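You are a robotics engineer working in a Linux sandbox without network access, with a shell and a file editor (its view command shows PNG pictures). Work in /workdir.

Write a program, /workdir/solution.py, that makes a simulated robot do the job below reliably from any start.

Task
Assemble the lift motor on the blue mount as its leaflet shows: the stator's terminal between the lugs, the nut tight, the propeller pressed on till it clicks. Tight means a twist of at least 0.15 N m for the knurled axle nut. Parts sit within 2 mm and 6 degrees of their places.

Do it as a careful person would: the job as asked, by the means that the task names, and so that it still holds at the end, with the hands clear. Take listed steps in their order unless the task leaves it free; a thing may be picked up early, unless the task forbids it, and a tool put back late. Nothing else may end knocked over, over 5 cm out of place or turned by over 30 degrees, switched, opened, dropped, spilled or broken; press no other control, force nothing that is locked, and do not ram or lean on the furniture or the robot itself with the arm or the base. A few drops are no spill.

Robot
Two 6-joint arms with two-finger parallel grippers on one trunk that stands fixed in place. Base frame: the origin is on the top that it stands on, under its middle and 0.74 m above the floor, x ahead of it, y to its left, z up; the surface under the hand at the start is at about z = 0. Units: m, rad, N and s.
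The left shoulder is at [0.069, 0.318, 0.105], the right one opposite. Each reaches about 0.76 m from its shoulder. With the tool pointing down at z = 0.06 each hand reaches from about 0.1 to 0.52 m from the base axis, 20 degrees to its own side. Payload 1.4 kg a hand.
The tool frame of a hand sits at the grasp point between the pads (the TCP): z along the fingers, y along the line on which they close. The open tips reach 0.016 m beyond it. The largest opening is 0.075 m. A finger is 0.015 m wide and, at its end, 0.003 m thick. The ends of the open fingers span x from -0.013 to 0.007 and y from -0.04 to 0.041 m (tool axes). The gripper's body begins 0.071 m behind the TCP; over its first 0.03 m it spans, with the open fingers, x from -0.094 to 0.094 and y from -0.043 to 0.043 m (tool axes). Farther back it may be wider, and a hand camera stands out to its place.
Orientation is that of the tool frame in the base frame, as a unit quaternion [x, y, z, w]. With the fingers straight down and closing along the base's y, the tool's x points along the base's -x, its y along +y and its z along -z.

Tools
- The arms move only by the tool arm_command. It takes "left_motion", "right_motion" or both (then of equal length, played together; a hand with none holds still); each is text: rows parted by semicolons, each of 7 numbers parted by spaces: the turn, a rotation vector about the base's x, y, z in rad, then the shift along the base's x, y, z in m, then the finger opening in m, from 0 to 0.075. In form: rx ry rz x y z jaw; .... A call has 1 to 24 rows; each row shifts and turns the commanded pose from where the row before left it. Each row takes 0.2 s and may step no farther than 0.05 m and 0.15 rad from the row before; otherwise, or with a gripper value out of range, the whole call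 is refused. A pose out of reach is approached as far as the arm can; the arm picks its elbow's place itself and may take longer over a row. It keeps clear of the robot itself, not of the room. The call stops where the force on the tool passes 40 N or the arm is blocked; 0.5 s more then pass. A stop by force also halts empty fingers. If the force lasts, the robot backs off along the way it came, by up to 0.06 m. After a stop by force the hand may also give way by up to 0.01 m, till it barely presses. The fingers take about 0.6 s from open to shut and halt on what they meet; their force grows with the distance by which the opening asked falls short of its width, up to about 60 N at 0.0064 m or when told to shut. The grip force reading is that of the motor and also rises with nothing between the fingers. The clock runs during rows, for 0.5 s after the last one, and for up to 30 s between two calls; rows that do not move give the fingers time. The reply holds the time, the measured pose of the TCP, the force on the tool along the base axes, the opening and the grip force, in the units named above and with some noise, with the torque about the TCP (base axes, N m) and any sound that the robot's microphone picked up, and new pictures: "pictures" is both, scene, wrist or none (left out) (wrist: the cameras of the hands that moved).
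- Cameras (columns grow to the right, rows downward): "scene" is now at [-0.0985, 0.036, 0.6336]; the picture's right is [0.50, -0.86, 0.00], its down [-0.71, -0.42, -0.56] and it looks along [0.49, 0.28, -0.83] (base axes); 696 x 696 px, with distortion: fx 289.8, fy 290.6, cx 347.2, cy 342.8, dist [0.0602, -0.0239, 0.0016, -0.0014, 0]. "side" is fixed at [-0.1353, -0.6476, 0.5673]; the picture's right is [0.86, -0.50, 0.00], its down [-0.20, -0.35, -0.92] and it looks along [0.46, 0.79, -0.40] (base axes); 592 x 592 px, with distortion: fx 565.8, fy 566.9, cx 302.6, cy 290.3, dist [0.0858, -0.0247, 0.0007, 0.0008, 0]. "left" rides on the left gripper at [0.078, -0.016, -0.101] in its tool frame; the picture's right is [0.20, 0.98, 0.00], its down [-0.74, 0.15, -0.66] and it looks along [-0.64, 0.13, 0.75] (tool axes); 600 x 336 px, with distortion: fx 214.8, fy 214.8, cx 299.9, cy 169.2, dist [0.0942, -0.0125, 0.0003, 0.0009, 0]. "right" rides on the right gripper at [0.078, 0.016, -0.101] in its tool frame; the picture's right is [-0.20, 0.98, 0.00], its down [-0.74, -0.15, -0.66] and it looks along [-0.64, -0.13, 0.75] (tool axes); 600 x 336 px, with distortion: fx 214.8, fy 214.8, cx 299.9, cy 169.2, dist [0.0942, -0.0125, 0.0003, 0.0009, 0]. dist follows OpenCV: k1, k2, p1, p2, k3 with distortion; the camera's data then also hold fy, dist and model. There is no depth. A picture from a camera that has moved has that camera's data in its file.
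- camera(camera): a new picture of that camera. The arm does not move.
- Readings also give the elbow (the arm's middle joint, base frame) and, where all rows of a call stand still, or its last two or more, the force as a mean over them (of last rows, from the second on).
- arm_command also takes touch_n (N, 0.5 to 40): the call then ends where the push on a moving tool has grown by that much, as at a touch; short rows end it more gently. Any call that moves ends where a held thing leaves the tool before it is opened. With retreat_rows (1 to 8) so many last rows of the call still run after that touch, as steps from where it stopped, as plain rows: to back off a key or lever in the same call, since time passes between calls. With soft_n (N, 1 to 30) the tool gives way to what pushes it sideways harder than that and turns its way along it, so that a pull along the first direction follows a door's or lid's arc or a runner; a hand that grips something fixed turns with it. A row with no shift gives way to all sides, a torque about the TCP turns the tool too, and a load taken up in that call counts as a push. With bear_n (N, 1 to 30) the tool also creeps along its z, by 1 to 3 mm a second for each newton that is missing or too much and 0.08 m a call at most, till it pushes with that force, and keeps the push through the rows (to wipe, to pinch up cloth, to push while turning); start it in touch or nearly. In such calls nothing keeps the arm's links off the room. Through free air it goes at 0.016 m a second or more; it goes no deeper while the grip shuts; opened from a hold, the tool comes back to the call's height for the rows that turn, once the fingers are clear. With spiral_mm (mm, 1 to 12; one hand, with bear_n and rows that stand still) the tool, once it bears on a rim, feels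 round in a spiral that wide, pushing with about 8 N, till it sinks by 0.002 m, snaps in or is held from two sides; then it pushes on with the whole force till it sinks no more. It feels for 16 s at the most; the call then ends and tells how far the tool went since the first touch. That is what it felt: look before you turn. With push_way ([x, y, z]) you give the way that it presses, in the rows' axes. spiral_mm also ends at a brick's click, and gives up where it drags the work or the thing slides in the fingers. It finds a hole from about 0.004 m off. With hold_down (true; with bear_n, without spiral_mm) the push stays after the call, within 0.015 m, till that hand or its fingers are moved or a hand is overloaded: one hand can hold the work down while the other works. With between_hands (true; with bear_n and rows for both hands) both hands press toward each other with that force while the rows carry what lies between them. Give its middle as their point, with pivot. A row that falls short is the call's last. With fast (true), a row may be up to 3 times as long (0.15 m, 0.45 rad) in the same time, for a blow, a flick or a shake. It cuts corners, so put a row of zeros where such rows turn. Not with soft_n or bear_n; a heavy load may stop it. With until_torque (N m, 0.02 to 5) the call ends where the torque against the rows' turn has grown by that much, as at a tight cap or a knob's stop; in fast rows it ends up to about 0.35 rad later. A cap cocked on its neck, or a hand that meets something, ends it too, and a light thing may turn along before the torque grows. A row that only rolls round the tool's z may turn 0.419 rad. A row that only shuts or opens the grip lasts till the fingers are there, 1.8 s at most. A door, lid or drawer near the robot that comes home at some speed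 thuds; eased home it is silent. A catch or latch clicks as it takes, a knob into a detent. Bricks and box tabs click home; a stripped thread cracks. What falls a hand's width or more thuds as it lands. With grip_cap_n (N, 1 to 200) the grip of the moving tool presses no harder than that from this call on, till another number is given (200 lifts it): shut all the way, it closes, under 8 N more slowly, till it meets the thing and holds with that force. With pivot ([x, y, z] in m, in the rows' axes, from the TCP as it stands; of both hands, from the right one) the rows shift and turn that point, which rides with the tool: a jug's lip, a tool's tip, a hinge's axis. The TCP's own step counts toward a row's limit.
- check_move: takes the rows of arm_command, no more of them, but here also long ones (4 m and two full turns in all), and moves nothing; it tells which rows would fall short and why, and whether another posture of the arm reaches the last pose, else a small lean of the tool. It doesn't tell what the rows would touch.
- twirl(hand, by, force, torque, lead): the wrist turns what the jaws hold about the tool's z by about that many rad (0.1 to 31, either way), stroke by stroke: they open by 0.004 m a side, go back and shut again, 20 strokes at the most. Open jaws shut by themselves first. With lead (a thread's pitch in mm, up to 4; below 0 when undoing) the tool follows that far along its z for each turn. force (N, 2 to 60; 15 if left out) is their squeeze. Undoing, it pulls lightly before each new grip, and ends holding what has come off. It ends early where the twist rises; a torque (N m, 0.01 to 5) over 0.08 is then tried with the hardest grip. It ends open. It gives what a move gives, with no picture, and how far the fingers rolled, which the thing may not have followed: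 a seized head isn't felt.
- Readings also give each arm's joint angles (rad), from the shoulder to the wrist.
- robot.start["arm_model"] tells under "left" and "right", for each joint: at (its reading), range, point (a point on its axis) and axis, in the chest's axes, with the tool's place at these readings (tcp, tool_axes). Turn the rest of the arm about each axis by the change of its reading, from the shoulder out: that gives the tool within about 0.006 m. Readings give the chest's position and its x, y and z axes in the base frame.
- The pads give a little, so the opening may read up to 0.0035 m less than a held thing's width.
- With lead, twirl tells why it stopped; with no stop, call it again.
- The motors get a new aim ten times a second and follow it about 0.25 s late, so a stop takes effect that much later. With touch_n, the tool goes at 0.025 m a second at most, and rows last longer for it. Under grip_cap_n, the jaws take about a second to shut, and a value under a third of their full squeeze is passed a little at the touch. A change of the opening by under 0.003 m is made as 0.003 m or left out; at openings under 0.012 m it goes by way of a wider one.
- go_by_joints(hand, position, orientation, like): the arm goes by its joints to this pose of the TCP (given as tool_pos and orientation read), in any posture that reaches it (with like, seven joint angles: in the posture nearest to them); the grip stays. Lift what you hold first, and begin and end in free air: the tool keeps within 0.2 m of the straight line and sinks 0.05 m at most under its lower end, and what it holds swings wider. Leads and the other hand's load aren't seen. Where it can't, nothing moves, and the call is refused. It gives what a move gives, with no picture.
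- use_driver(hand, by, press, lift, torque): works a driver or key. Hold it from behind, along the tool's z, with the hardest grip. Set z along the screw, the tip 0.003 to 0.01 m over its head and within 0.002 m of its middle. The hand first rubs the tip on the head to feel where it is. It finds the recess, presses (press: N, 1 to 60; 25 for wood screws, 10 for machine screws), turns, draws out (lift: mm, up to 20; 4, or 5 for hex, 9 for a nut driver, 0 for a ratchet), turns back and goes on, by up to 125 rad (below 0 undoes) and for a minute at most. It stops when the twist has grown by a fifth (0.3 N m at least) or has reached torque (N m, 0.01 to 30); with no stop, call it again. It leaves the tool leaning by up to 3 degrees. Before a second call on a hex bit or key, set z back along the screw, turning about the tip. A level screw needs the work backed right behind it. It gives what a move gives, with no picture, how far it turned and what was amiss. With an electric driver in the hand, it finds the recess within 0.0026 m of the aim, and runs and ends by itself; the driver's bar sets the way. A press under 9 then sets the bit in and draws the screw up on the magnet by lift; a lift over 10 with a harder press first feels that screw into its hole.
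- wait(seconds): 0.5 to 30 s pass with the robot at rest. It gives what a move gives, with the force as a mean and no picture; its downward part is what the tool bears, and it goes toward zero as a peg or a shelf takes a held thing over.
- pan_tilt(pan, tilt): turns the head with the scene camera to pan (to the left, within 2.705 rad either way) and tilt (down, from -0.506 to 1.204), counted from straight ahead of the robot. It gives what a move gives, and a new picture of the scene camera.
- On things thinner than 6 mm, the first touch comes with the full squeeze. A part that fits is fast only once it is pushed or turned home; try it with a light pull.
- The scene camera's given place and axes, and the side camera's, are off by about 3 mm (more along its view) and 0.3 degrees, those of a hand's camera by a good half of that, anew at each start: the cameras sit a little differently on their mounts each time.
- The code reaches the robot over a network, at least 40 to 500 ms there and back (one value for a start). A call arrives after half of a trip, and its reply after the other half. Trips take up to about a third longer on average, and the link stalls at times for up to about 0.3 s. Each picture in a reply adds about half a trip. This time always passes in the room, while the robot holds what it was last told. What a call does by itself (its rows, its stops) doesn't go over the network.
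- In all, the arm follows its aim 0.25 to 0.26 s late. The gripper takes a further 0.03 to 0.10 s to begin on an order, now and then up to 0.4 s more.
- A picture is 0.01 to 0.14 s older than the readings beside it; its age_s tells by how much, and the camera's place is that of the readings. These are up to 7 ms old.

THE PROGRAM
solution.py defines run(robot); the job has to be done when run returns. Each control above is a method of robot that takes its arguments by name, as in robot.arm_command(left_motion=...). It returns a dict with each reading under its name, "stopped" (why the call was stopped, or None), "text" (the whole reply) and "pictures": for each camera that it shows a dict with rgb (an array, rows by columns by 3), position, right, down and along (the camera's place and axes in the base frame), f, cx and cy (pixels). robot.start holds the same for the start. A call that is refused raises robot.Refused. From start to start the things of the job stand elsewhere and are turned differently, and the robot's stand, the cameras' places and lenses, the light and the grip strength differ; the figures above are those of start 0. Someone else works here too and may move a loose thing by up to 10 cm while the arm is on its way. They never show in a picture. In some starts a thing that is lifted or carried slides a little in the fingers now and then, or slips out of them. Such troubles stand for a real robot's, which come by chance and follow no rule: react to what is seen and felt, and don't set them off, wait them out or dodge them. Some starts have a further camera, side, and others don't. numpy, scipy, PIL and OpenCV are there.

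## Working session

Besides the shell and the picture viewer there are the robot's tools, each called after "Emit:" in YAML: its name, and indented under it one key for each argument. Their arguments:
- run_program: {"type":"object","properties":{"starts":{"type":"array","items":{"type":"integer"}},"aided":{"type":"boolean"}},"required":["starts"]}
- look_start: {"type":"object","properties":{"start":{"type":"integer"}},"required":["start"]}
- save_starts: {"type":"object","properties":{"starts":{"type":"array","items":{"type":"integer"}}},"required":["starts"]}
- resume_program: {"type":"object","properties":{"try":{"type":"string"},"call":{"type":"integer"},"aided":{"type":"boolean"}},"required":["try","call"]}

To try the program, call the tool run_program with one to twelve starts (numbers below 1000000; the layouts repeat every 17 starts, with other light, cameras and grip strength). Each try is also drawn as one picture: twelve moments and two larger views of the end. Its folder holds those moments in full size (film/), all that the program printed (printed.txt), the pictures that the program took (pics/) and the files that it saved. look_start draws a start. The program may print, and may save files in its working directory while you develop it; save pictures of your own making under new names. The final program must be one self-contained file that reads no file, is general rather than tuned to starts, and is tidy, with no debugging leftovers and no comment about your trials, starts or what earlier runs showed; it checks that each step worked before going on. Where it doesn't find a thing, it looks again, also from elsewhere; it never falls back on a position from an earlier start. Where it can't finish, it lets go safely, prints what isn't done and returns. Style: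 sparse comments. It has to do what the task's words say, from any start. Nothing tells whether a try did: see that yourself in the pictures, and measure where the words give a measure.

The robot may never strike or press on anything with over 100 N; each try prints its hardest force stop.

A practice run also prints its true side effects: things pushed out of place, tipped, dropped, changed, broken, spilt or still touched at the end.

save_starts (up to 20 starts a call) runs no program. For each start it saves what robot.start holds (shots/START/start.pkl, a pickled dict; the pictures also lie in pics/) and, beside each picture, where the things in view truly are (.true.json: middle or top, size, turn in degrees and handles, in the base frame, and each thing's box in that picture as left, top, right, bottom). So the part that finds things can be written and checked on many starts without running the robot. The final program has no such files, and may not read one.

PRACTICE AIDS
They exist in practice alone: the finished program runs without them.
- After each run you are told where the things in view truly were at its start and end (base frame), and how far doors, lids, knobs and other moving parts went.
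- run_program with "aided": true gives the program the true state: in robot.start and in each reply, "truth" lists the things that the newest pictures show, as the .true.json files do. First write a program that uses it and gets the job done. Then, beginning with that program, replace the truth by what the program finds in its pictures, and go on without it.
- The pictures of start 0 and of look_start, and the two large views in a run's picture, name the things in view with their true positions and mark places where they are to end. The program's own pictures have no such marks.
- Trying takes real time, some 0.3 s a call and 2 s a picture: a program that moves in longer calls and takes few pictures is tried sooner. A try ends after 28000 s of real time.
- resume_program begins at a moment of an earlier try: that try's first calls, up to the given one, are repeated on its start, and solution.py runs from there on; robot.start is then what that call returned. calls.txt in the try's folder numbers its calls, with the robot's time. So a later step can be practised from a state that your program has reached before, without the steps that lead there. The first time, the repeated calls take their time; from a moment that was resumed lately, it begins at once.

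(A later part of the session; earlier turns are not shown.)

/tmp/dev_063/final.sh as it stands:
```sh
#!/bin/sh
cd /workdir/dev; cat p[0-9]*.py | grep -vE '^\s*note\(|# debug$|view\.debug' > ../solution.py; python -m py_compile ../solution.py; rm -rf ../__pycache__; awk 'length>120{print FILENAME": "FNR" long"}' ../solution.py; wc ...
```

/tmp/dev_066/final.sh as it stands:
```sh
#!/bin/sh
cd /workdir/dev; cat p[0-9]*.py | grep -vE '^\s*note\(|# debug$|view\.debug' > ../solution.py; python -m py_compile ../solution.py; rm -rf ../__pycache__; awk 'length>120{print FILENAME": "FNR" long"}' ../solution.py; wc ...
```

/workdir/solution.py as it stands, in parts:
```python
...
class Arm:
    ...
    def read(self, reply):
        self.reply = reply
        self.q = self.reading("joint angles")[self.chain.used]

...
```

```bash
cd /workdir/dev; ./final.sh; cat > /tmp/lint.py <<'EOF'
import ast,collections,re,builtins
src=open('/workdir/solution.py').read(); T=ast.parse(src)
loads=collections.Counter()
for n in ast.walk(T):
    if isinstance(n,ast.Name) and isinstance(n.ctx,ast.Load): loads[n.id]+=1
    if isinstance(n,ast.Attribute) and isinstance(n.ctx,ast.Load): loads[n.attr]+=1
for n in ast.walk(T):
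    if isinstance(n,(ast.FunctionDef,ast.ClassDef)) and not loads[n.name] and not n.name.startswith('__'): print('unused def',n.name)
    if isinstance(n,ast.Attribute) and isinstance(n.ctx,ast.Store) and not loads[n.attr]: print('unused attr',n.attr,n.lineno)
    if isinstance(n,(ast.Import,ast.ImportFrom)):
        for a in n.names:
            if not loads[a.asname or a.name]: print('unused import',a.name)
    if isinstance(n,ast.FunctionDef):
        L={x.id for x in ast.walk(n) if isinstance(x,ast.Name) and isinstance(x.ctx,ast.Load)}
        S={x.id for x in ast.walk(n) if isinstance(x,ast.Name) and isinstance(x.ctx,ast.Store)}|{a.arg for a in n.args.args}
        u=S-L-{'_','self'}
        if u: print('unused local',n.name,u)
for n in T.body+[m for c in T.body if isinstance(c,ast.ClassDef) for m in c.body]:
    if isinstance(n,ast.Assign):
        for x in ast.walk(n):
            if isinstance(x,ast.Name) and isinstance(x.ctx,ast.Store) and not loads[x.id]: print('unused const',x.id)
stored={x.id for x in ast.walk(T) if isinstance(x,ast.Name) and isinstance(x.ctx,ast.Store)}|{a.arg for x in ast.walk(T) if isinstance(x,ast.arguments) for a in x.args+x.kwonlyargs+[y for y in (x.vararg,x.kwarg) if y]}|{x.name for x in ast.walk(T) if isinstance(x,(ast.FunctionDef,ast.ClassDef,ast.ExceptHandler))}|{a.asname or a.name for x in ast.walk(T) if isinstance(x,(ast.Import,ast.ImportFrom)) for a in x.names}
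print('undefined',{x.id for x in ast.walk(T) if isinstance(x,ast.Name)}-stored-set(dir(builtins)))
print('triple blanks',[src[:m.start()].count('\n') for m in re.finditer(r'\n\n\n\n',src)], 'open/print', re.findall(r'\b(?:open|print|imwrite|pickle|truth)\(',src))
EOF
python /tmp/lint.py; cat p4_cal.py p6_spot.py; grep -c "#" ../solution.py
```

```text
1958 ../solution.py
unused local match_pose {'score'}
unused def run
unused local direction {'axis', 'top', 'view', 'guess'}
undefined set()
triple blanks [] open/print ['print(', 'print(']


def seat_camera(arm, views):
    """Where the hand camera really sits, from where it shows the open fingertips."""
    light = np.minimum(np.max([tint(view, "light") for view in views], axis=0), 1.05)
    probe = View.__new__(View)
    probe.K, probe.dist, probe.R, probe.t = views[0].K, views[0].dist, arm.lens_R, arm.lens_t
    tips = np.array([[0.006, -0.0389, 0.014], [0.006, 0.0389, 0.014]])
    seen = []
    for uv in np.round(probe.project(tips) + [0, 6]):
        patch = cv2.resize(cv2.getRectSubPix(light, (41, 41), tuple(uv)), None, fx=5, fy=5,
                           interpolation=cv2.INTER_CUBIC)
        dark, bright = np.percentile(patch[-50:], 15), np.median(patch[:50])
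        labels = cv2.connectedComponents((patch < (dark + bright) / 2).astype(np.uint8))[1]
        if bright < 1.5 * dark or not labels[-1].any():
            return False
        rows, columns = np.nonzero(labels == np.bincount(labels[-1][labels[-1] > 0]).argmax())
        seen.append(uv + (np.c_[columns, rows][:600].mean(0) - 102) / 5)

    def residuals(shift):
        probe.t = arm.lens_t + shift
        return (probe.project(tips) - seen).ravel()

    shift = least_squares(lambda x: np.r_[residuals(x) / 0.4, x / 0.003], np.zeros(3), x_scale=0.001).x
    r = residuals(shift)
    if norm(shift) > 0.009 or np.abs(r).max() > 1.5:
        return False
    arm.lens_shift = shift
    return True


CELL = 0.002
BENCH = np.stack(np.meshgrid(np.arange(-0.04, 0.66, CELL), np.arange(-0.52, 0.76, CELL), indexing="ij"), -1)
# For each part: the height at which it is sought, radii in mm, and the features' levels at those radii.
LOOKS = {
    "bearing": (0.024, [0, 7, 10, 14], {"red": [0.15, 0.35, 0.2, 0], "yellow": [0, 0.02, 0.02, 0]}),
    "spacer": (0.024, [0, 7, 11], {"red": [0.1, 0.07, 0], "yellow": [0.25, 0.2, 0]}),
    "stator": (0.028, [0, 15, 19, 23, 30], {"red": [-0.06, -0.14, 0, 0.17, 0], "yellow": [0.03, 0.14, 0.17, 0.16, 0]}),
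    "bell": (0.023, [0, 8, 23, 34], {"red": [0.65, 0.95, 0.95, 0], "yellow": [-0.06, -0.11, -0.11, 0]}),
    "nut": (0.026, [0, 2, 4, 7, 12], {"pit": [0.8, 0.62, 0.15, -0.15, 0], "red": [0] * 5, "yellow": [0] * 5}),
}


def overhead(view, height):
    """Colour features on a level plane, as if seen from above. Bare bench and board read zero."""
    if height not in view.cache:
        uv = view.project(np.dstack([BENCH, np.full(BENCH.shape[:2], height)]))
        shown = view.shows(uv).astype(np.float32)
        tint(view, "light")
        r, g, b = np.moveaxis(cv2.remap(view.cache["rgb"], uv.astype(np.float32), None, cv2.INTER_LINEAR), 2, 0)
        level = (r + g + b) / 3
        coarse = np.clip(np.where(shown, level, 1) * 100, 0, 255).astype(np.uint8)[::2, ::2]
        ground = cv2.resize(cv2.medianBlur(coarse, 25), level.shape[::-1]) / np.float32(100) + 0.1
        logs = np.log(level + 0.15)
        features = {"red": (r - g) / (level + 0.2), "yellow": (g - b) / (level + 0.2),
                    "dark": np.clip(1.6 - 2 * (level + 0.1) / ground, 0, 0.7), "pit": blur(logs, 2) - logs,
                    "hole": cv2.erode(logs, np.uint8(np.abs(np.hypot(*patch(0.01)) - 0.0075) < 0.001)) - logs}
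        view.cache[height] = {name: image * shown for name, image in features.items()}
    return view.cache[height]


def match(features, template, window, floor=0.15):
    """How much each place looks like the template, from 0 to 1."""
    def spread(image, kernel):
        return cv2.filter2D(image, -1, kernel.astype(np.float32), borderType=cv2.BORDER_CONSTANT)

    power = sum((image ** 2).sum() for image in template.values())
    product = sum(spread(features[name], image) for name, image in template.items())
    energy = np.maximum(spread(sum(features[name] ** 2 for name in template), window), 0)
    return product / np.sqrt((energy + floor * power) * power)


def patch(radius):
    """Forward and leftward distances on a square of cells."""
    n = int(radius / CELL)
    return np.mgrid[-n:n + 1, -n:n + 1] * CELL


def peaks(score, least, count=4):
    rows, columns = np.nonzero((score > least) & (score == cv2.dilate(score, np.ones((13, 13)))))
    return sorted(zip(score[rows, columns], rows, columns), reverse=True)[:count]


def spot_round(view, shape, allowed):
    radii = np.hypot(*patch(shape.radius + 0.014))
    height, marks, levels = LOOKS[shape.name]
    template = {name: np.interp(radii * 1000, marks, level) for name, level in levels.items()}
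    score = match(overhead(view, height), template, radii < shape.radius + 0.014) * allowed
    if shape is NUT:
        score *= np.clip(0.5 + cv2.dilate(overhead(view, height)["hole"], np.ones((3, 3))), 0, 1)
    return [(s, Place(np.r_[BENCH[i, j], height])) for s, i, j in peaks(score, 0.4)]


def spot_propeller(view, allowed):
    dark = {"dark": cv2.resize(overhead(view, 0.012)["dark"], None, fx=0.5, fy=0.5, interpolation=cv2.INTER_AREA)}
    x, y = patch(0.08) * 2
    angles, scores = np.radians(np.arange(0, 180, 5)), []
    for angle in angles:
        along, across = np.abs(x * np.cos(angle) + y * np.sin(angle)), np.abs(y * np.cos(angle) - x * np.sin(angle))
        width = np.interp(along, [0, 0.012, 0.022, 0.05, 0.08, 0.14], [0.02, 0.018, 0.009, 0.016, 0.014, 0.004])
        body = 0.6 * np.clip((width - across) / 0.006 + 0.5, 0, 1) * (along < 0.14)
        scores.append(match(dark, {"dark": body}, (across < 0.036) & (along < 0.16)))
    score = np.max(scores, 0) * allowed[::2, ::2]
    best = angles[np.argmax(scores, 0)]
    return [(s, Place(np.r_[BENCH[2 * i, 2 * j] + CELL / 2, 0.04], UP, flat(best[i, j])))
            for s, i, j in peaks(score, 0.4)]


def spot(view, shape, allowed):
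    """Places that look like the part, best first, each with its score."""
    found = spot_propeller(view, allowed) if shape is PROPELLER else spot_round(view, shape, allowed)
    if shape in (BEARING, SPACER):
        # The stator's windings and terminal have their colours.
        stators = [place.top for score, place in spot_round(view, STATOR, allowed) if score > 0.6]
        found = [(score - 0.15 * any(norm(place.top - top) < 0.048 for top in stators), place)
                 for score, place in found]
    return sorted(found, key=lambda pair: -pair[0])


def spot_mount(view, allowed):
    """The best match of the blue plate, as (score, mount)."""
    features = overhead(view, 0.005)
    blue = {"blue": np.clip(-features["red"] - features["yellow"], 0, 0.8) * (features["red"] < 0)}
    x, y = patch(0.09)
    best = (0, None)
    for yaw in np.radians(np.arange(-44, 46, 2)):
        reach = np.maximum(np.abs(x * np.cos(yaw) + y * np.sin(yaw)), np.abs(y * np.cos(yaw) - x * np.sin(yaw)))
        plate = np.clip((Mount.HALF - reach) / CELL + 0.5, 0, 1) * (np.hypot(x, y) > 0.04)
        score = match(blue, {"blue": 0.8 * plate}, (reach < 0.065) & (np.hypot(x, y) > 0.04)) * allowed
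        if score.max() > best[0]:
            best = (score.max(), Mount(BENCH.reshape(-1, 2)[score.argmax()], yaw))
    return best
32
```

```bash
cd /workdir; cp solution.py /tmp/solution_067.py
```

```text
(no output)
```

Emit:
run_program:
  starts: [271,272,273,274,275,276,277,278,279,280,281,282]

```text
start 271: the program ran to its end; ended at 652 s after 415 calls; force stops 0; side effects: none; picture: runs/067_start271/film.png
truly, at the start (base frame, m): ball bearing middle [0.165, 0.244, 0.022], turned 85.0 degrees; ball bearing middle [0.225, 0.239, 0.022], turned 85.0 degrees; brass bearing spacer middle [0.161, 0.189, 0.023], turned 85.0 degrees; copper-wound stator middle [0.236, 0.161, 0.019], turned -95.0 degrees; rotor bell middle [0.338, 0.398, 0.018], turned -59.0 degrees; knurled axle nut middle [0.332, 0.14, 0.018], turned 85.0 degrees; spinner propeller middle [0.22, 0.511, 0.02], turned -98.0 degrees; quadcopter leaflet middle [0.546, -0.32, 0.133], turned -90.0 degrees; lift motor leaflet middle [0.539, 0.375, 0.133], turned -90.0 degrees; quadcopter hub plate middle [0.275, -0.32, 0.024], turned -90.0 degrees; motor parts board middle [0.251, 0.192, 0.012], turned -95.0 degrees; clip-in battery middle [0.422, -0.562, 0.021], turned -90.0 degrees; flight controller middle [0.362, -0.565, 0.016], turned -90.0 degrees; top plate middle [0.412, -0.02, 0.023], turned 0.0 degrees; white motor arm middle [0.33, -0.02, 0.039], turned 90.0 degrees; arm board middle [0.297, -0.02, 0.009], turned -90.0 degrees
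truly, at the end (base frame, m): ball bearing middle [0.267, 0.4, 0.055], turned 67.0 degrees; ball bearing middle [0.267, 0.4, 0.038], turned 91.0 degrees; brass bearing spacer middle [0.267, 0.4, 0.047], turned -144.0 degrees; copper-wound stator middle [0.259, 0.4, 0.041], turned -90.0 degrees; rotor bell middle [0.267, 0.4, 0.051], turned -29.0 degrees; knurled axle nut middle [0.267, 0.4, 0.069], turned -173.0 degrees; spinner propeller middle [0.267, 0.4, 0.079], turned -90.0 degrees; quadcopter hub plate middle [0.275, -0.32, 0.024], turned -90.0 degrees; flight controller middle [0.362, -0.565, 0.016], turned -90.0 degrees; clip-in battery middle [0.422, -0.562, 0.021], turned -90.0 degrees; quadcopter leaflet middle [0.546, -0.32, 0.133], turned -90.0 degrees; orange push-on propeller middle [0.307, -0.625, 0.022], turned 0.0 degrees; green push-on propeller middle [0.257, -0.625, 0.022], turned 0.0 degrees; gold thumb nut middle [0.362, -0.627, 0.019], turned 90.0 degrees; propeller board middle [0.297, -0.625, 0.014], turned -90.0 degrees; green push-on propeller middle [0.207, -0.625, 0.022], turned 0.0 degrees
The lift motor is assembled.

start 272: the program ran to its end; ended at 746 s after 403 calls; force stops 0; side effects: none; picture: runs/067_start272/film.png
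truly, at the start (base frame, m): ball bearing middle [0.211, 0.18, 0.022], turned 98.0 degrees; ball bearing middle [0.27, 0.188, 0.022], turned 98.0 degrees; brass bearing spacer middle [0.218, 0.126, 0.023], turned 98.0 degrees; copper-wound stator middle [0.3, 0.125, 0.019], turned 79.0 degrees; rotor bell middle [0.188, 0.401, 0.014], turned 139.0 degrees; knurled axle nut middle [0.396, 0.115, 0.018], turned 98.0 degrees; spinner propeller middle [0.303, 0.545, 0.02], turned -76.0 degrees; quadcopter hub plate middle [0.325, -0.37, 0.024], turned -90.0 degrees; quadcopter leaflet middle [0.596, -0.37, 0.133], turned -90.0 degrees; white motor arm middle [0.38, -0.07, 0.039], turned 90.0 degrees; arm board middle [0.347, -0.07, 0.009], turned -90.0 degrees; top plate middle [0.462, -0.07, 0.023], turned 0.0 degrees; red motor arm middle [0.324, -0.07, 0.039], turned 90.0 degrees; white motor arm middle [0.268, -0.07, 0.039], turned 90.0 degrees; red motor arm middle [0.212, -0.07, 0.039], turned 90.0 degrees; flight controller middle [0.412, -0.615, 0.016], turned -90.0 degrees
truly, at the end (base frame, m): ball bearing middle [0.317, 0.35, 0.038], turned 151.0 degrees; ball bearing middle [0.317, 0.35, 0.055], turned 139.0 degrees; brass bearing spacer middle [0.317, 0.35, 0.047], turned 168.0 degrees; copper-wound stator middle [0.309, 0.35, 0.041], turned -90.0 degrees; rotor bell middle [0.316, 0.35, 0.051], turned 65.0 degrees; knurled axle nut middle [0.317, 0.35, 0.069], turned -178.0 degrees; spinner propeller middle [0.316, 0.35, 0.079], turned -89.0 degrees; quadcopter hub plate middle [0.325, -0.37, 0.024], turned -90.0 degrees; quadcopter leaflet middle [0.596, -0.37, 0.133], turned -90.0 degrees; clip-in battery middle [0.472, -0.612, 0.021], turned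 -90.0 degrees; green push-on propeller middle [0.307, -0.675, 0.022], turned 0.0 degrees; orange push-on propeller middle [0.357, -0.675, 0.022], turned 0.0 degrees; green push-on propeller middle [0.257, -0.675, 0.022], turned 0.0 degrees; propeller board middle [0.347, -0.675, 0.014], turned -90.0 degrees; orange push-on propeller middle [0.207, -0.675, 0.022], turned 0.0 degrees; arm board middle [0.347, -0.07, 0.009], turned -90.0 degrees
The lift motor is assembled.

start 273: the program ran to its end; ended at 635 s after 407 calls; force stops 0; side effects: none; picture: runs/067_start273/film.png
truly, at the start (base frame, m): ball bearing middle [0.235, -0.082, 0.022], turned 69.0 degrees; ball bearing middle [0.292, -0.103, 0.022], turned 69.0 degrees; brass bearing spacer middle [0.216, -0.134, 0.023], turned 69.0 degrees; copper-wound stator middle [0.28, -0.181, 0.019], turned -111.0 degrees; rotor bell middle [0.434, -0.067, 0.014], turned -126.0 degrees; knurled axle nut middle [0.363, -0.202, 0.018], turned -50.0 degrees; spinner propeller middle [0.348, 0.217, 0.02], turned 49.0 degrees; red motor arm middle [0.374, -0.37, 0.039], turned 90.0 degrees; white motor arm middle [0.43, -0.37, 0.039], turned 90.0 degrees; white motor arm middle [0.318, -0.37, 0.039], turned 90.0 degrees; arm board middle [0.397, -0.37, 0.009], turned -90.0 degrees; top plate middle [0.512, -0.37, 0.023], turned 0.0 degrees; red motor arm middle [0.262, -0.37, 0.039], turned 90.0 degrees; motor parts board middle [0.304, -0.156, 0.012], turned -111.0 degrees; lift motor leaflet middle [0.612, 0.005, 0.133], turned -92.0 degrees; quadcopter hub plate middle [0.375, -0.67, 0.024], turned -90.0 degrees
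truly, at the end (base frame, m): ball bearing middle [0.367, 0.05, 0.055], turned 62.0 degrees; ball bearing middle [0.367, 0.05, 0.038], turned 80.0 degrees; brass bearing spacer middle [0.367, 0.05, 0.047], turned 65.0 degrees; copper-wound stator middle [0.358, 0.05, 0.041], turned -89.0 degrees; rotor bell middle [0.367, 0.051, 0.051], turned -87.0 degrees; knurled axle nut middle [0.367, 0.05, 0.069], turned -19.0 degrees; spinner propeller middle [0.367, 0.051, 0.079], turned 91.0 degrees; white motor arm middle [0.318, -0.37, 0.039], turned 90.0 degrees; red motor arm middle [0.262, -0.37, 0.039], turned 90.0 degrees; red motor arm middle [0.374, -0.37, 0.039], turned 90.0 degrees; arm board middle [0.397, -0.37, 0.009], turned -90.0 degrees; white motor arm middle [0.43, -0.37, 0.039], turned 90.0 degrees; top plate middle [0.512, -0.37, 0.023], turned 0.0 degrees; motor parts board middle [0.304, -0.156, 0.012], turned -111.0 degrees; quadcopter hub plate middle [0.375, -0.67, 0.024], turned -90.0 degrees; red signal plug middle [-0.088, 0.311, 0.007], turned 0.0 degrees
The lift motor is assembled.

start 274: the program ran to its end; ended at 672 s after 384 calls; force stops 0; side effects: none; picture: runs/067_start274/film.png
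truly, at the start (base frame, m): ball bearing middle [0.206, 0.204, 0.022], turned 62.0 degrees; ball bearing middle [0.259, 0.176, 0.022], turned 62.0 degrees; brass bearing spacer middle [0.181, 0.156, 0.023], turned 62.0 degrees; copper-wound stator middle [0.248, 0.108, 0.019], turned 60.0 degrees; rotor bell middle [0.113, 0.04, 0.014], turned -107.0 degrees; knurled axle nut middle [0.352, 0.089, 0.018], turned -149.0 degrees; spinner propeller middle [0.318, 0.389, 0.02], turned 54.0 degrees; lift motor leaflet middle [0.579, 0.343, 0.133], turned -88.0 degrees; quadcopter hub plate middle [0.325, -0.42, 0.024], turned -90.0 degrees; white motor arm middle [0.38, -0.12, 0.039], turned 90.0 degrees; arm board middle [0.347, -0.12, 0.009], turned -90.0 degrees; top plate middle [0.462, -0.12, 0.023], turned 0.0 degrees; red motor arm middle [0.324, -0.12, 0.039], turned 90.0 degrees; quadcopter leaflet middle [0.596, -0.42, 0.133], turned -90.0 degrees; white motor arm middle [0.268, -0.12, 0.039], turned 90.0 degrees; motor parts board middle [0.265, 0.123, 0.012], turned -118.0 degrees
truly, at the end (base frame, m): ball bearing middle [0.317, 0.3, 0.055], turned 49.0 degrees; ball bearing middle [0.317, 0.3, 0.038], turned 91.0 degrees; brass bearing spacer middle [0.317, 0.3, 0.047], turned 113.0 degrees; copper-wound stator middle [0.309, 0.3, 0.041], turned -90.0 degrees; rotor bell middle [0.316, 0.3, 0.051], turned -28.0 degrees; knurled axle nut middle [0.317, 0.3, 0.069], turned -112.0 degrees; spinner propeller middle [0.316, 0.3, 0.079], turned 90.0 degrees; quadcopter hub plate middle [0.325, -0.42, 0.024], turned -90.0 degrees; quadcopter leaflet middle [0.596, -0.42, 0.133], turned -90.0 degrees; arm board middle [0.347, -0.12, 0.009], turned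 -90.0 degrees; red motor arm middle [0.324, -0.12, 0.039], turned 90.0 degrees; white motor arm middle [0.268, -0.12, 0.039], turned 90.0 degrees; white motor arm middle [0.38, -0.12, 0.039], turned 90.0 degrees; flight controller middle [0.412, -0.665, 0.016], turned -90.0 degrees; red motor arm middle [0.212, -0.12, 0.039], turned 90.0 degrees; clip-in battery middle [0.472, -0.662, 0.021], turned -90.0 degrees
The lift motor is assembled.

start 275: the program ran to its end; ended at 816 s after 444 calls; force stops 0; side effects: none; picture: runs/067_start275/film.png
truly, at the start (base frame, m): ball bearing middle [0.307, -0.085, 0.022], turned 93.0 degrees; ball bearing middle [0.367, -0.083, 0.022], turned 93.0 degrees; brass bearing spacer middle [0.31, -0.14, 0.023], turned 93.0 degrees; copper-wound stator middle [0.388, -0.159, 0.019], turned -87.0 degrees; rotor bell middle [0.194, -0.111, 0.014], turned -178.0 degrees; knurled axle nut middle [0.486, -0.167, 0.018], turned 93.0 degrees; spinner propeller middle [0.241, 0.139, 0.02], turned -66.0 degrees; red motor arm middle [0.374, -0.37, 0.039], turned 90.0 degrees; white motor arm middle [0.43, -0.37, 0.039], turned 90.0 degrees; white motor arm middle [0.318, -0.37, 0.039], turned 90.0 degrees; arm board middle [0.397, -0.37, 0.009], turned -90.0 degrees; top plate middle [0.512, -0.37, 0.023], turned 0.0 degrees; red motor arm middle [0.262, -0.37, 0.039], turned 90.0 degrees; motor parts board middle [0.399, -0.126, 0.012], turned -87.0 degrees; lift motor leaflet middle [0.64, 0.013, 0.133], turned -91.0 degrees; quadcopter hub plate middle [0.375, -0.67, 0.024], turned -90.0 degrees
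truly, at the end (base frame, m): ball bearing middle [0.367, 0.05, 0.055], turned 103.0 degrees; ball bearing middle [0.367, 0.05, 0.038], turned 110.0 degrees; brass bearing spacer middle [0.367, 0.05, 0.047], turned 112.0 degrees; copper-wound stator middle [0.358, 0.05, 0.041], turned -90.0 degrees; rotor bell middle [0.367, 0.05, 0.051], turned 169.0 degrees; knurled axle nut middle [0.367, 0.05, 0.069], turned 140.0 degrees; spinner propeller middle [0.367, 0.05, 0.079], turned -89.0 degrees; white motor arm middle [0.318, -0.37, 0.039], turned 90.0 degrees; red motor arm middle [0.374, -0.37, 0.039], turned 90.0 degrees; red motor arm middle [0.262, -0.37, 0.039], turned 90.0 degrees; white motor arm middle [0.43, -0.37, 0.039], turned 90.0 degrees; arm board middle [0.397, -0.37, 0.009], turned -90.0 degrees; top plate middle [0.512, -0.37, 0.023], turned 0.0 degrees; quadcopter hub plate middle [0.375, -0.67, 0.024], turned -90.0 degrees; motor parts board middle [0.4, -0.127, 0.012], turned -87.0 degrees; red signal plug middle [-0.088, 0.311, 0.007], turned 0.0 degrees
The lift motor is assembled.

start 276: the program ran to its end; ended at 686 s after 434 calls; force stops 0; side effects: none; picture: runs/067_start276/film.png
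truly, at the start (base frame, m): ball bearing middle [0.259, -0.103, 0.022], turned 95.0 degrees; ball bearing middle [0.318, -0.097, 0.022], turned 95.0 degrees; brass bearing spacer middle [0.264, -0.158, 0.023], turned 95.0 degrees; copper-wound stator middle [0.359, -0.187, 0.019], turned 96.0 degrees; rotor bell middle [0.493, -0.141, 0.019], turned -3.0 degrees; knurled axle nut middle [0.42, -0.163, 0.018], turned 6.0 degrees; spinner propeller middle [0.427, 0.141, 0.02], turned -151.0 degrees; red motor arm middle [0.374, -0.37, 0.039], turned 90.0 degrees; white motor arm middle [0.43, -0.37, 0.039], turned 90.0 degrees; white motor arm middle [0.318, -0.37, 0.039], turned 90.0 degrees; arm board middle [0.397, -0.37, 0.009], turned -90.0 degrees; top plate middle [0.512, -0.37, 0.023], turned 0.0 degrees; red motor arm middle [0.262, -0.37, 0.039], turned 90.0 degrees; motor parts board middle [0.352, -0.139, 0.012], turned -85.0 degrees; lift motor leaflet middle [0.64, 0.038, 0.133], turned -90.0 degrees; quadcopter hub plate middle [0.375, -0.67, 0.024], turned -90.0 degrees
truly, at the end (base frame, m): ball bearing middle [0.367, 0.05, 0.055], turned 98.0 degrees; ball bearing middle [0.367, 0.05, 0.038], turned 105.0 degrees; brass bearing spacer middle [0.367, 0.05, 0.047], turned 111.0 degrees; copper-wound stator middle [0.358, 0.05, 0.041], turned -90.0 degrees; rotor bell middle [0.367, 0.051, 0.051], turned 47.0 degrees; knurled axle nut middle [0.367, 0.05, 0.069], turned -8.0 degrees; spinner propeller middle [0.367, 0.051, 0.079], turned -90.0 degrees; white motor arm middle [0.318, -0.37, 0.039], turned 90.0 degrees; red motor arm middle [0.262, -0.37, 0.039], turned 90.0 degrees; red motor arm middle [0.374, -0.37, 0.039], turned 90.0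 degrees; arm board middle [0.397, -0.37, 0.009], turned -90.0 degrees; white motor arm middle [0.43, -0.37, 0.039], turned 90.0 degrees; top plate middle [0.512, -0.37, 0.023], turned 0.0 degrees; motor parts board middle [0.353, -0.14, 0.012], turned -85.0 degrees; quadcopter hub plate middle [0.375, -0.67, 0.024], turned -90.0 degrees; red signal plug middle [-0.088, 0.311, 0.007], turned 0.0 degrees
The lift motor is assembled.

start 277: the program ran to its end; ended at 770 s after 407 calls; force stops 0; side effects: none; picture: runs/067_start277/film.png
truly, at the start (base frame, m): ball bearing middle [0.13, 0.178, 0.022], turned 75.0 degrees; ball bearing middle [0.188, 0.163, 0.022], turned 75.0 degrees; brass bearing spacer middle [0.116, 0.125, 0.023], turned 75.0 degrees; copper-wound stator middle [0.174, 0.083, 0.019], turned 160.0 degrees; rotor bell middle [0.322, 0.175, 0.019], turned 40.0 degrees; knurled axle nut middle [0.301, 0.056, 0.018], turned -24.0 degrees; spinner propeller middle [0.269, 0.403, 0.02], turned -119.0 degrees; lift motor leaflet middle [0.527, 0.217, 0.133], turned -91.0 degrees; quadcopter leaflet middle [0.546, -0.42, 0.133], turned -90.0 degrees; top plate middle [0.412, -0.12, 0.023], turned 0.0 degrees; quadcopter hub plate middle [0.275, -0.42, 0.024], turned -90.0 degrees; white motor arm middle [0.33, -0.12, 0.039], turned 90.0 degrees; arm board middle [0.297, -0.12, 0.009], turned -90.0 degrees; red motor arm middle [0.274, -0.12, 0.039], turned 90.0 degrees; white motor arm middle [0.218, -0.12, 0.039], turned 90.0 degrees; motor parts board middle [0.205, 0.111, 0.012], turned -105.0 degrees
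truly, at the end (base frame, m): ball bearing middle [0.267, 0.3, 0.055], turned 119.0 degrees; brass bearing spacer middle [0.267, 0.3, 0.047], turned -177.0 degrees; copper-wound stator middle [0.259, 0.3, 0.041], turned -90.0 degrees; rotor bell middle [0.267, 0.3, 0.051], turned 111.0 degrees; knurled axle nut middle [0.267, 0.3, 0.069], turned 23.0 degrees; spinner propeller middle [0.267, 0.3, 0.079], turned -89.0 degrees; quadcopter hub plate middle [0.275, -0.42, 0.024], turned -90.0 degrees; quadcopter leaflet middle [0.546, -0.42, 0.133], turned -90.0 degrees; flight controller middle [0.362, -0.665, 0.016], turned -90.0 degrees; arm board middle [0.297, -0.12, 0.009], turned -90.0 degrees; white motor arm middle [0.33, -0.12, 0.039], turned 90.0 degrees; red motor arm middle [0.274, -0.12, 0.039], turned 90.0 degrees; clip-in battery middle [0.422, -0.662, 0.021], turned -90.0 degrees; white motor arm middle [0.218, -0.12, 0.039], turned 90.0 degrees; top plate middle [0.412, -0.12, 0.023], turned 0.0 degrees; red motor arm middle [0.162, -0.12, 0.039], turned 90.0 degrees
The lift motor is assembled.

start 278: the program ran to its end; ended at 837 s after 416 calls; force stops 0; side effects: none; picture: runs/067_start278/film.png
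truly, at the start (base frame, m): ball bearing middle [0.307, -0.091, 0.022], turned 84.0 degrees; ball bearing middle [0.367, -0.098, 0.022], turned 84.0 degrees; brass bearing spacer middle [0.302, -0.146, 0.023], turned 84.0 degrees; copper-wound stator middle [0.376, -0.176, 0.019], turned -96.0 degrees; rotor bell middle [0.263, -0.204, 0.02], turned 118.0 degrees; knurled axle nut middle [0.472, -0.199, 0.018], turned 84.0 degrees; spinner propeller middle [0.337, 0.224, 0.02], turned -55.0 degrees; red motor arm middle [0.374, -0.37, 0.039], turned 90.0 degrees; white motor arm middle [0.43, -0.37, 0.039], turned 90.0 degrees; white motor arm middle [0.318, -0.37, 0.039], turned 90.0 degrees; arm board middle [0.397, -0.37, 0.009], turned -90.0 degrees; top plate middle [0.512, -0.37, 0.023], turned 0.0 degrees; red motor arm middle [0.262, -0.37, 0.039], turned 90.0 degrees; motor parts board middle [0.392, -0.146, 0.012], turned -96.0 degrees; lift motor leaflet middle [0.643, 0.025, 0.133], turned -89.0 degrees; quadcopter hub plate middle [0.375, -0.67, 0.024], turned -90.0 degrees
truly, at the end (base frame, m): ball bearing middle [0.367, 0.05, 0.038], turned 89.0 degrees; ball bearing middle [0.367, 0.05, 0.055], turned 100.0 degrees; brass bearing spacer middle [0.367, 0.05, 0.047], turned 101.0 degrees; copper-wound stator middle [0.359, 0.05, 0.041], turned -89.0 degrees; rotor bell middle [0.367, 0.051, 0.051], turned 164.0 degrees; knurled axle nut middle [0.367, 0.05, 0.069], turned 117.0 degrees; spinner propeller middle [0.367, 0.051, 0.079], turned -88.0 degrees; white motor arm middle [0.318, -0.37, 0.039], turned 90.0 degrees; red motor arm middle [0.262, -0.37, 0.039], turned 90.0 degrees; red motor arm middle [0.374, -0.37, 0.039], turned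 90.0 degrees; arm board middle [0.397, -0.37, 0.009], turned -90.0 degrees; white motor arm middle [0.43, -0.37, 0.039], turned 90.0 degrees; top plate middle [0.512, -0.37, 0.023], turned 0.0 degrees; motor parts board middle [0.392, -0.146, 0.012], turned -96.0 degrees; quadcopter hub plate middle [0.375, -0.67, 0.024], turned -90.0 degrees; red signal plug middle [-0.088, 0.311, 0.007], turned 0.0 degrees
The lift motor is assembled.

start 279: the program ran to its end; ended at 644 s after 420 calls; force stops 0; side effects: none; picture: runs/067_start279/film.png
truly, at the start (base frame, m): ball bearing middle [0.192, 0.167, 0.022], turned 85.0 degrees; ball bearing middle [0.252, 0.162, 0.022], turned 85.0 degrees; brass bearing spacer middle [0.188, 0.112, 0.023], turned 85.0 degrees; copper-wound stator middle [0.263, 0.084, 0.019], turned -95.0 degrees; rotor bell middle [0.324, 0.237, 0.018], turned 147.0 degrees; knurled axle nut middle [0.375, 0.052, 0.018], turned 105.0 degrees; spinner propeller middle [0.225, 0.443, 0.02], turned -6.0 degrees; lift motor leaflet middle [0.565, 0.244, 0.133], turned -98.0 degrees; quadcopter hub plate middle [0.325, -0.42, 0.024], turned -90.0 degrees; white motor arm middle [0.38, -0.12, 0.039], turned 90.0 degrees; arm board middle [0.347, -0.12, 0.009], turned -90.0 degrees; top plate middle [0.462, -0.12, 0.023], turned 0.0 degrees; red motor arm middle [0.324, -0.12, 0.039], turned 90.0 degrees; quadcopter leaflet middle [0.596, -0.42, 0.133], turned -90.0 degrees; white motor arm middle [0.268, -0.12, 0.039], turned 90.0 degrees; motor parts board middle [0.278, 0.115, 0.012], turned -95.0 degrees
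truly, at the end (base frame, m): ball bearing middle [0.317, 0.3, 0.055], turned 130.0 degrees; ball bearing middle [0.317, 0.3, 0.038], turned 120.0 degrees; brass bearing spacer middle [0.317, 0.3, 0.047], turned 143.0 degrees; copper-wound stator middle [0.309, 0.3, 0.041], turned -90.0 degrees; rotor bell middle [0.316, 0.3, 0.051], turned -120.0 degrees; knurled axle nut middle [0.317, 0.3, 0.069], turned 157.0 degrees; spinner propeller middle [0.316, 0.3, 0.079], turned -88.0 degrees; quadcopter hub plate middle [0.325, -0.42, 0.024], turned -90.0 degrees; quadcopter leaflet middle [0.596, -0.42, 0.133], turned -90.0 degrees; arm board middle [0.347, -0.12, 0.009], turned -90.0 degrees; red motor arm middle [0.324, -0.12, 0.039], turned 90.0 degrees; white motor arm middle [0.268, -0.12, 0.039], turned 90.0 degrees; white motor arm middle [0.38, -0.12, 0.039], turned 90.0 degrees; red motor arm middle [0.212, -0.12, 0.039], turned 90.0 degrees; flight controller middle [0.412, -0.665, 0.016], turned -90.0 degrees; top plate middle [0.462, -0.12, 0.023], turned 0.0 degrees
The lift motor is assembled.

start 280: the program ran to its end; ended at 752 s after 481 calls; force stops 0; side effects: none; picture: runs/067_start280/film.png
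truly, at the start (base frame, m): ball bearing middle [0.301, -0.105, 0.022], turned 104.0 degrees; ball bearing middle [0.359, -0.091, 0.022], turned 104.0 degrees; brass bearing spacer middle [0.314, -0.159, 0.023], turned 104.0 degrees; copper-wound stator middle [0.394, -0.161, 0.019], turned -76.0 degrees; rotor bell middle [0.212, -0.003, 0.014], turned 10.0 degrees; knurled axle nut middle [0.492, -0.149, 0.018], turned 104.0 degrees; spinner propeller middle [0.319, 0.183, 0.02], turned 132.0 degrees; red motor arm middle [0.374, -0.37, 0.039], turned 90.0 degrees; white motor arm middle [0.43, -0.37, 0.039], turned 90.0 degrees; white motor arm middle [0.318, -0.37, 0.039], turned 90.0 degrees; arm board middle [0.397, -0.37, 0.009], turned -90.0 degrees; top plate middle [0.512, -0.37, 0.023], turned 0.0 degrees; red motor arm middle [0.262, -0.37, 0.039], turned 90.0 degrees; motor parts board middle [0.399, -0.127, 0.012], turned -76.0 degrees; lift motor leaflet middle [0.646, 0.05, 0.133], turned -90.0 degrees; quadcopter hub plate middle [0.375, -0.67, 0.024], turned -90.0 degrees
truly, at the end (base frame, m): ball bearing middle [0.367, 0.05, 0.055], turned 120.0 degrees; ball bearing middle [0.367, 0.05, 0.038], turned 120.0 degrees; brass bearing spacer middle [0.367, 0.05, 0.047], turned 120.0 degrees; copper-wound stator middle [0.359, 0.05, 0.041], turned -90.0 degrees; rotor bell middle [0.366, 0.051, 0.051], turned 38.0 degrees; knurled axle nut middle [0.367, 0.05, 0.069], turned 146.0 degrees; spinner propeller middle [0.366, 0.051, 0.079], turned 91.0 degrees; white motor arm middle [0.318, -0.37, 0.039], turned 90.0 degrees; red motor arm middle [0.374, -0.37, 0.039], turned 90.0 degrees; red motor arm middle [0.262, -0.37, 0.039], turned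 90.0 degrees; white motor arm middle [0.43, -0.37, 0.039], turned 90.0 degrees; arm board middle [0.397, -0.37, 0.009], turned -90.0 degrees; top plate middle [0.512, -0.37, 0.023], turned 0.0 degrees; quadcopter hub plate middle [0.375, -0.67, 0.024], turned -90.0 degrees; motor parts board middle [0.399, -0.127, 0.012], turned -76.0 degrees; red signal plug middle [-0.088, 0.311, 0.007], turned 0.0 degrees
The lift motor is assembled.

start 281: the program ran to its end; ended at 685 s after 419 calls; force stops 0; side effects: none; picture: runs/067_start281/film.png
truly, at the start (base frame, m): ball bearing middle [0.123, 0.118, 0.022], turned 98.0 degrees; ball bearing middle [0.183, 0.126, 0.022], turned 98.0 degrees; brass bearing spacer middle [0.13, 0.064, 0.023], turned 98.0 degrees; copper-wound stator middle [0.21, 0.052, 0.019], turned -82.0 degrees; rotor bell middle [0.14, -0.012, 0.02], turned -81.0 degrees; knurled axle nut middle [0.308, 0.052, 0.018], turned 98.0 degrees; spinner propeller middle [0.282, 0.323, 0.021], turned -74.0 degrees; lift motor leaflet middle [0.544, 0.234, 0.133], turned -90.0 degrees; top plate middle [0.412, -0.17, 0.023], turned 0.0 degrees; white motor arm middle [0.33, -0.17, 0.039], turned 90.0 degrees; arm board middle [0.297, -0.17, 0.009], turned -90.0 degrees; red motor arm middle [0.274, -0.17, 0.039], turned 90.0 degrees; quadcopter leaflet middle [0.546, -0.47, 0.133], turned -90.0 degrees; white motor arm middle [0.218, -0.17, 0.039], turned 90.0 degrees; quadcopter hub plate middle [0.275, -0.47, 0.024], turned -90.0 degrees; red motor arm middle [0.162, -0.17, 0.039], turned 90.0 degrees
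truly, at the end (base frame, m): ball bearing middle [0.267, 0.25, 0.038], turned 149.0 degrees; ball bearing middle [0.267, 0.25, 0.055], turned 139.0 degrees; brass bearing spacer middle [0.267, 0.25, 0.047], turned 156.0 degrees; copper-wound stator middle [0.259, 0.25, 0.041], turned -91.0 degrees; rotor bell middle [0.266, 0.25, 0.051], turned -23.0 degrees; knurled axle nut middle [0.267, 0.25, 0.069], turned -83.0 degrees; spinner propeller middle [0.266, 0.25, 0.079], turned -88.0 degrees; quadcopter hub plate middle [0.275, -0.47, 0.024], turned -90.0 degrees; quadcopter leaflet middle [0.546, -0.47, 0.133], turned -90.0 degrees; white motor arm middle [0.33, -0.17, 0.039], turned 90.0 degrees; arm board middle [0.297, -0.17, 0.009], turned -90.0 degrees; red motor arm middle [0.274, -0.17, 0.039], turned 90.0 degrees; white motor arm middle [0.218, -0.17, 0.039], turned 90.0 degrees; top plate middle [0.412, -0.17, 0.023], turned 0.0 degrees; red motor arm middle [0.162, -0.17, 0.039], turned 90.0 degrees; flight controller middle [0.362, -0.715, 0.016], turned -90.0 degrees
The lift motor is assembled.

start 282: the program ran to its end; ended at 679 s after 445 calls; force stops 0; side effects: none; picture: runs/067_start282/film.png
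truly, at the start (base frame, m): ball bearing middle [0.314, -0.105, 0.022], turned 91.0 degrees; ball bearing middle [0.374, -0.105, 0.022], turned 91.0 degrees; brass bearing spacer middle [0.314, -0.16, 0.023], turned 91.0 degrees; copper-wound stator middle [0.392, -0.182, 0.019], turned -89.0 degrees; rotor bell middle [0.101, -0.023, 0.014], turned 128.0 degrees; knurled axle nut middle [0.483, -0.158, 0.018], turned 80.0 degrees; spinner propeller middle [0.367, 0.176, 0.02], turned -15.0 degrees; red motor arm middle [0.374, -0.37, 0.039], turned 90.0 degrees; white motor arm middle [0.43, -0.37, 0.039], turned 90.0 degrees; white motor arm middle [0.318, -0.37, 0.039], turned 90.0 degrees; arm board middle [0.397, -0.37, 0.009], turned -90.0 degrees; top plate middle [0.512, -0.37, 0.023], turned 0.0 degrees; red motor arm middle [0.262, -0.37, 0.039], turned 90.0 degrees; motor parts board middle [0.404, -0.15, 0.012], turned -89.0 degrees; lift motor leaflet middle [0.646, 0.05, 0.133], turned -90.0 degrees; quadcopter hub plate middle [0.375, -0.67, 0.024], turned -90.0 degrees
truly, at the end (base frame, m): ball bearing middle [0.367, 0.05, 0.055], turned 103.0 degrees; ball bearing middle [0.367, 0.05, 0.038], turned 111.0 degrees; brass bearing spacer middle [0.367, 0.05, 0.047], turned 114.0 degrees; copper-wound stator middle [0.359, 0.05, 0.041], turned -90.0 degrees; rotor bell middle [0.366, 0.051, 0.051], turned 15.0 degrees; knurled axle nut middle [0.367, 0.05, 0.069], turned 84.0 degrees; spinner propeller middle [0.366, 0.051, 0.079], turned -88.0 degrees; white motor arm middle [0.318, -0.37, 0.039], turned 90.0 degrees; red motor arm middle [0.262, -0.37, 0.039], turned 90.0 degrees; red motor arm middle [0.374, -0.37, 0.039], turned 90.0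 degrees; arm board middle [0.397, -0.37, 0.009], turned -90.0 degrees; white motor arm middle [0.43, -0.37, 0.039], turned 90.0 degrees; top plate middle [0.512, -0.37, 0.023], turned 0.0 degrees; quadcopter hub plate middle [0.375, -0.67, 0.024], turned -90.0 degrees; motor parts board middle [0.405, -0.15, 0.012], turned -89.0 degrees; red signal plug middle [-0.088, 0.311, 0.007], turned 0.0 degrees
The lift motor is assembled.
```

```bash
cd /workdir; cmp solution.py /tmp/solution_067.py && echo same; ls runs | grep '^067'; ls runs/067_start280; head -30 runs/067_start280/calls.txt
```

```text
same
067_start271
067_start272
067_start273
067_start274
067_start275
067_start276
067_start277
067_start278
067_start279
067_start280
067_start281
067_start282
calls.txt
film
film.png
pics
printed.txt
solution.py
1 0.1 s camera
2 4.2 s arm_command
3 6.2 s arm_command
4 6.3 s camera
5 11.6 s arm_command
6 11.7 s camera
7 14.8 s arm_command
8 15.0 s camera
9 20.1 s arm_command
10 20.2 s camera
11 23.6 s arm_command
12 23.7 s camera
13 28.7 s arm_command
14 33.6 s arm_command
15 33.8 s camera
16 37.1 s arm_command
17 37.3 s camera
18 42.8 s arm_command
19 42.9 s camera
20 46.5 s arm_command
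21 46.6 s camera
22 47.1 s camera
23 50.2 s arm_command
24 50.3 s camera
25 52.5 s arm_command
26 54.2 s arm_command
27 54.3 s camera
28 55.6 s arm_command
29 55.8 s camera
30 57.3 s arm_command
```

```bash
cd /workdir; for d in runs/067_start*; do echo "== $d $(wc -l < $d/calls.txt)"; cat $d/printed.txt | head -20; grep -i -E "left the|thud|slip|crack|click|snap" $d/calls.txt | cut -c1-220 | head; done
```

```text
== runs/067_start271 415
The lift motor is assembled.
== runs/067_start272 403
The lift motor is assembled.
== runs/067_start273 407
The lift motor is assembled.
== runs/067_start274 384
The lift motor is assembled.
== runs/067_start275 444
The lift motor is assembled.
== runs/067_start276 434
The lift motor is assembled.
== runs/067_start277 407
The lift motor is assembled.
== runs/067_start278 416
The lift motor is assembled.
== runs/067_start279 420
The lift motor is assembled.
== runs/067_start280 481
The lift motor is assembled.
== runs/067_start281 419
The lift motor is assembled.
== runs/067_start282 445
The lift motor is assembled.
```

```bash
cd /workdir; cat /tmp/k21.py; for d in runs/067_start*; do echo "$d $(awk '{print $4}' $d/calls.txt | sort | uniq -c | tr '\n' ' ') last: $(tail -1 $d/calls.txt)"; done; ls runs/067_start280/film; ls runs/067_start280/pics | wc -l
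```

```text
# leaflet: first film frame warped (by the head's turn) onto the last one
import sys,glob,cv2,json,numpy as np
tiles=[]
for run in sys.argv[1:]:
    d='/workdir/runs/'+run; J=sorted(glob.glob(d+'/pics/*scene.json')); c0,c1=json.load(open(J[0])),json.load(open(J[-1]))
    a=cv2.imread(J[0][:-4]+'png'); b=cv2.imread(sorted(glob.glob(d+'/film/*.png'))[-1]); h,w=b.shape[:2]
    b=cv2.resize(b[:,(w-h)//2:(w+h)//2],a.shape[:2])
    K=np.array([[c0['f'],0,c0['cx']],[0,c0['fy'],c0['cy']],[0,0,1]]); D=np.array(c0['dist'],float)
    R=lambda c: np.array([c['right'],c['down'],c['along']]).T
    uv=np.stack(np.meshgrid(np.arange(696.),np.arange(696.)),-1).reshape(-1,1,2)
    ray=np.c_[cv2.undistortPoints(uv,K,D).reshape(-1,2),np.ones(696*696)]@R(c1).T
    P=c1['position']+ray/np.linalg.norm(ray,axis=1)[:,None]*0.87
    m=cv2.projectPoints((P-c0['position'])@R(c0),np.zeros(3),np.zeros(3),K,D)[0].reshape(696,696,2).astype(np.float32)
    a=cv2.remap(a,m,None,cv2.INTER_LINEAR); g=lambda x: cv2.cvtColor(x,cv2.COLOR_BGR2GRAY)
    o=np.dstack([g(a),g(b),g(b)])[60:420,60:620].copy(); cv2.putText(o,run[-3:],(5,20),0,.7,(0,0,255),2); tiles.append(o)
while len(tiles)%3: tiles.append(tiles[0]*0)
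cv2.imwrite('/workdir/pics/a.png',np.vstack([np.hstack(tiles[i:i+3]) for i in range(0,len(tiles),3)]))
runs/067_start271     280 arm_command     133 camera       2 pan_tilt  last: 415 652.2 s arm_command
runs/067_start272     269 arm_command     131 camera       3 pan_tilt  last: 403 746.0 s arm_command
runs/067_start273     276 arm_command     131 camera  last: 407 635.1 s arm_command
runs/067_start274     259 arm_command     124 camera       1 pan_tilt  last: 384 671.5 s arm_command
runs/067_start275     299 arm_command     145 camera  last: 444 815.9 s arm_command
runs/067_start276     294 arm_command     140 camera  last: 434 685.6 s arm_command
runs/067_start277     276 arm_command     130 camera       1 pan_tilt  last: 407 769.6 s arm_command
runs/067_start278     280 arm_command     136 camera  last: 416 837.1 s arm_command
runs/067_start279     283 arm_command     136 camera       1 pan_tilt  last: 420 644.3 s arm_command
runs/067_start280     316 arm_command     163 camera       2 pan_tilt  last: 481 751.7 s arm_command
runs/067_start281     287 arm_command     132 camera  last: 419 685.3 s arm_command
runs/067_start282     299 arm_command     146 camera  last: 445 678.6 s arm_command
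00_0s.png
01_43s.png
02_78s.png
03_130s.png
04_195s.png
05_245s.png
06_327s.png
07_366s.png
08_451s.png
09_562s.png
10_663s.png
11_752s.png
338
```

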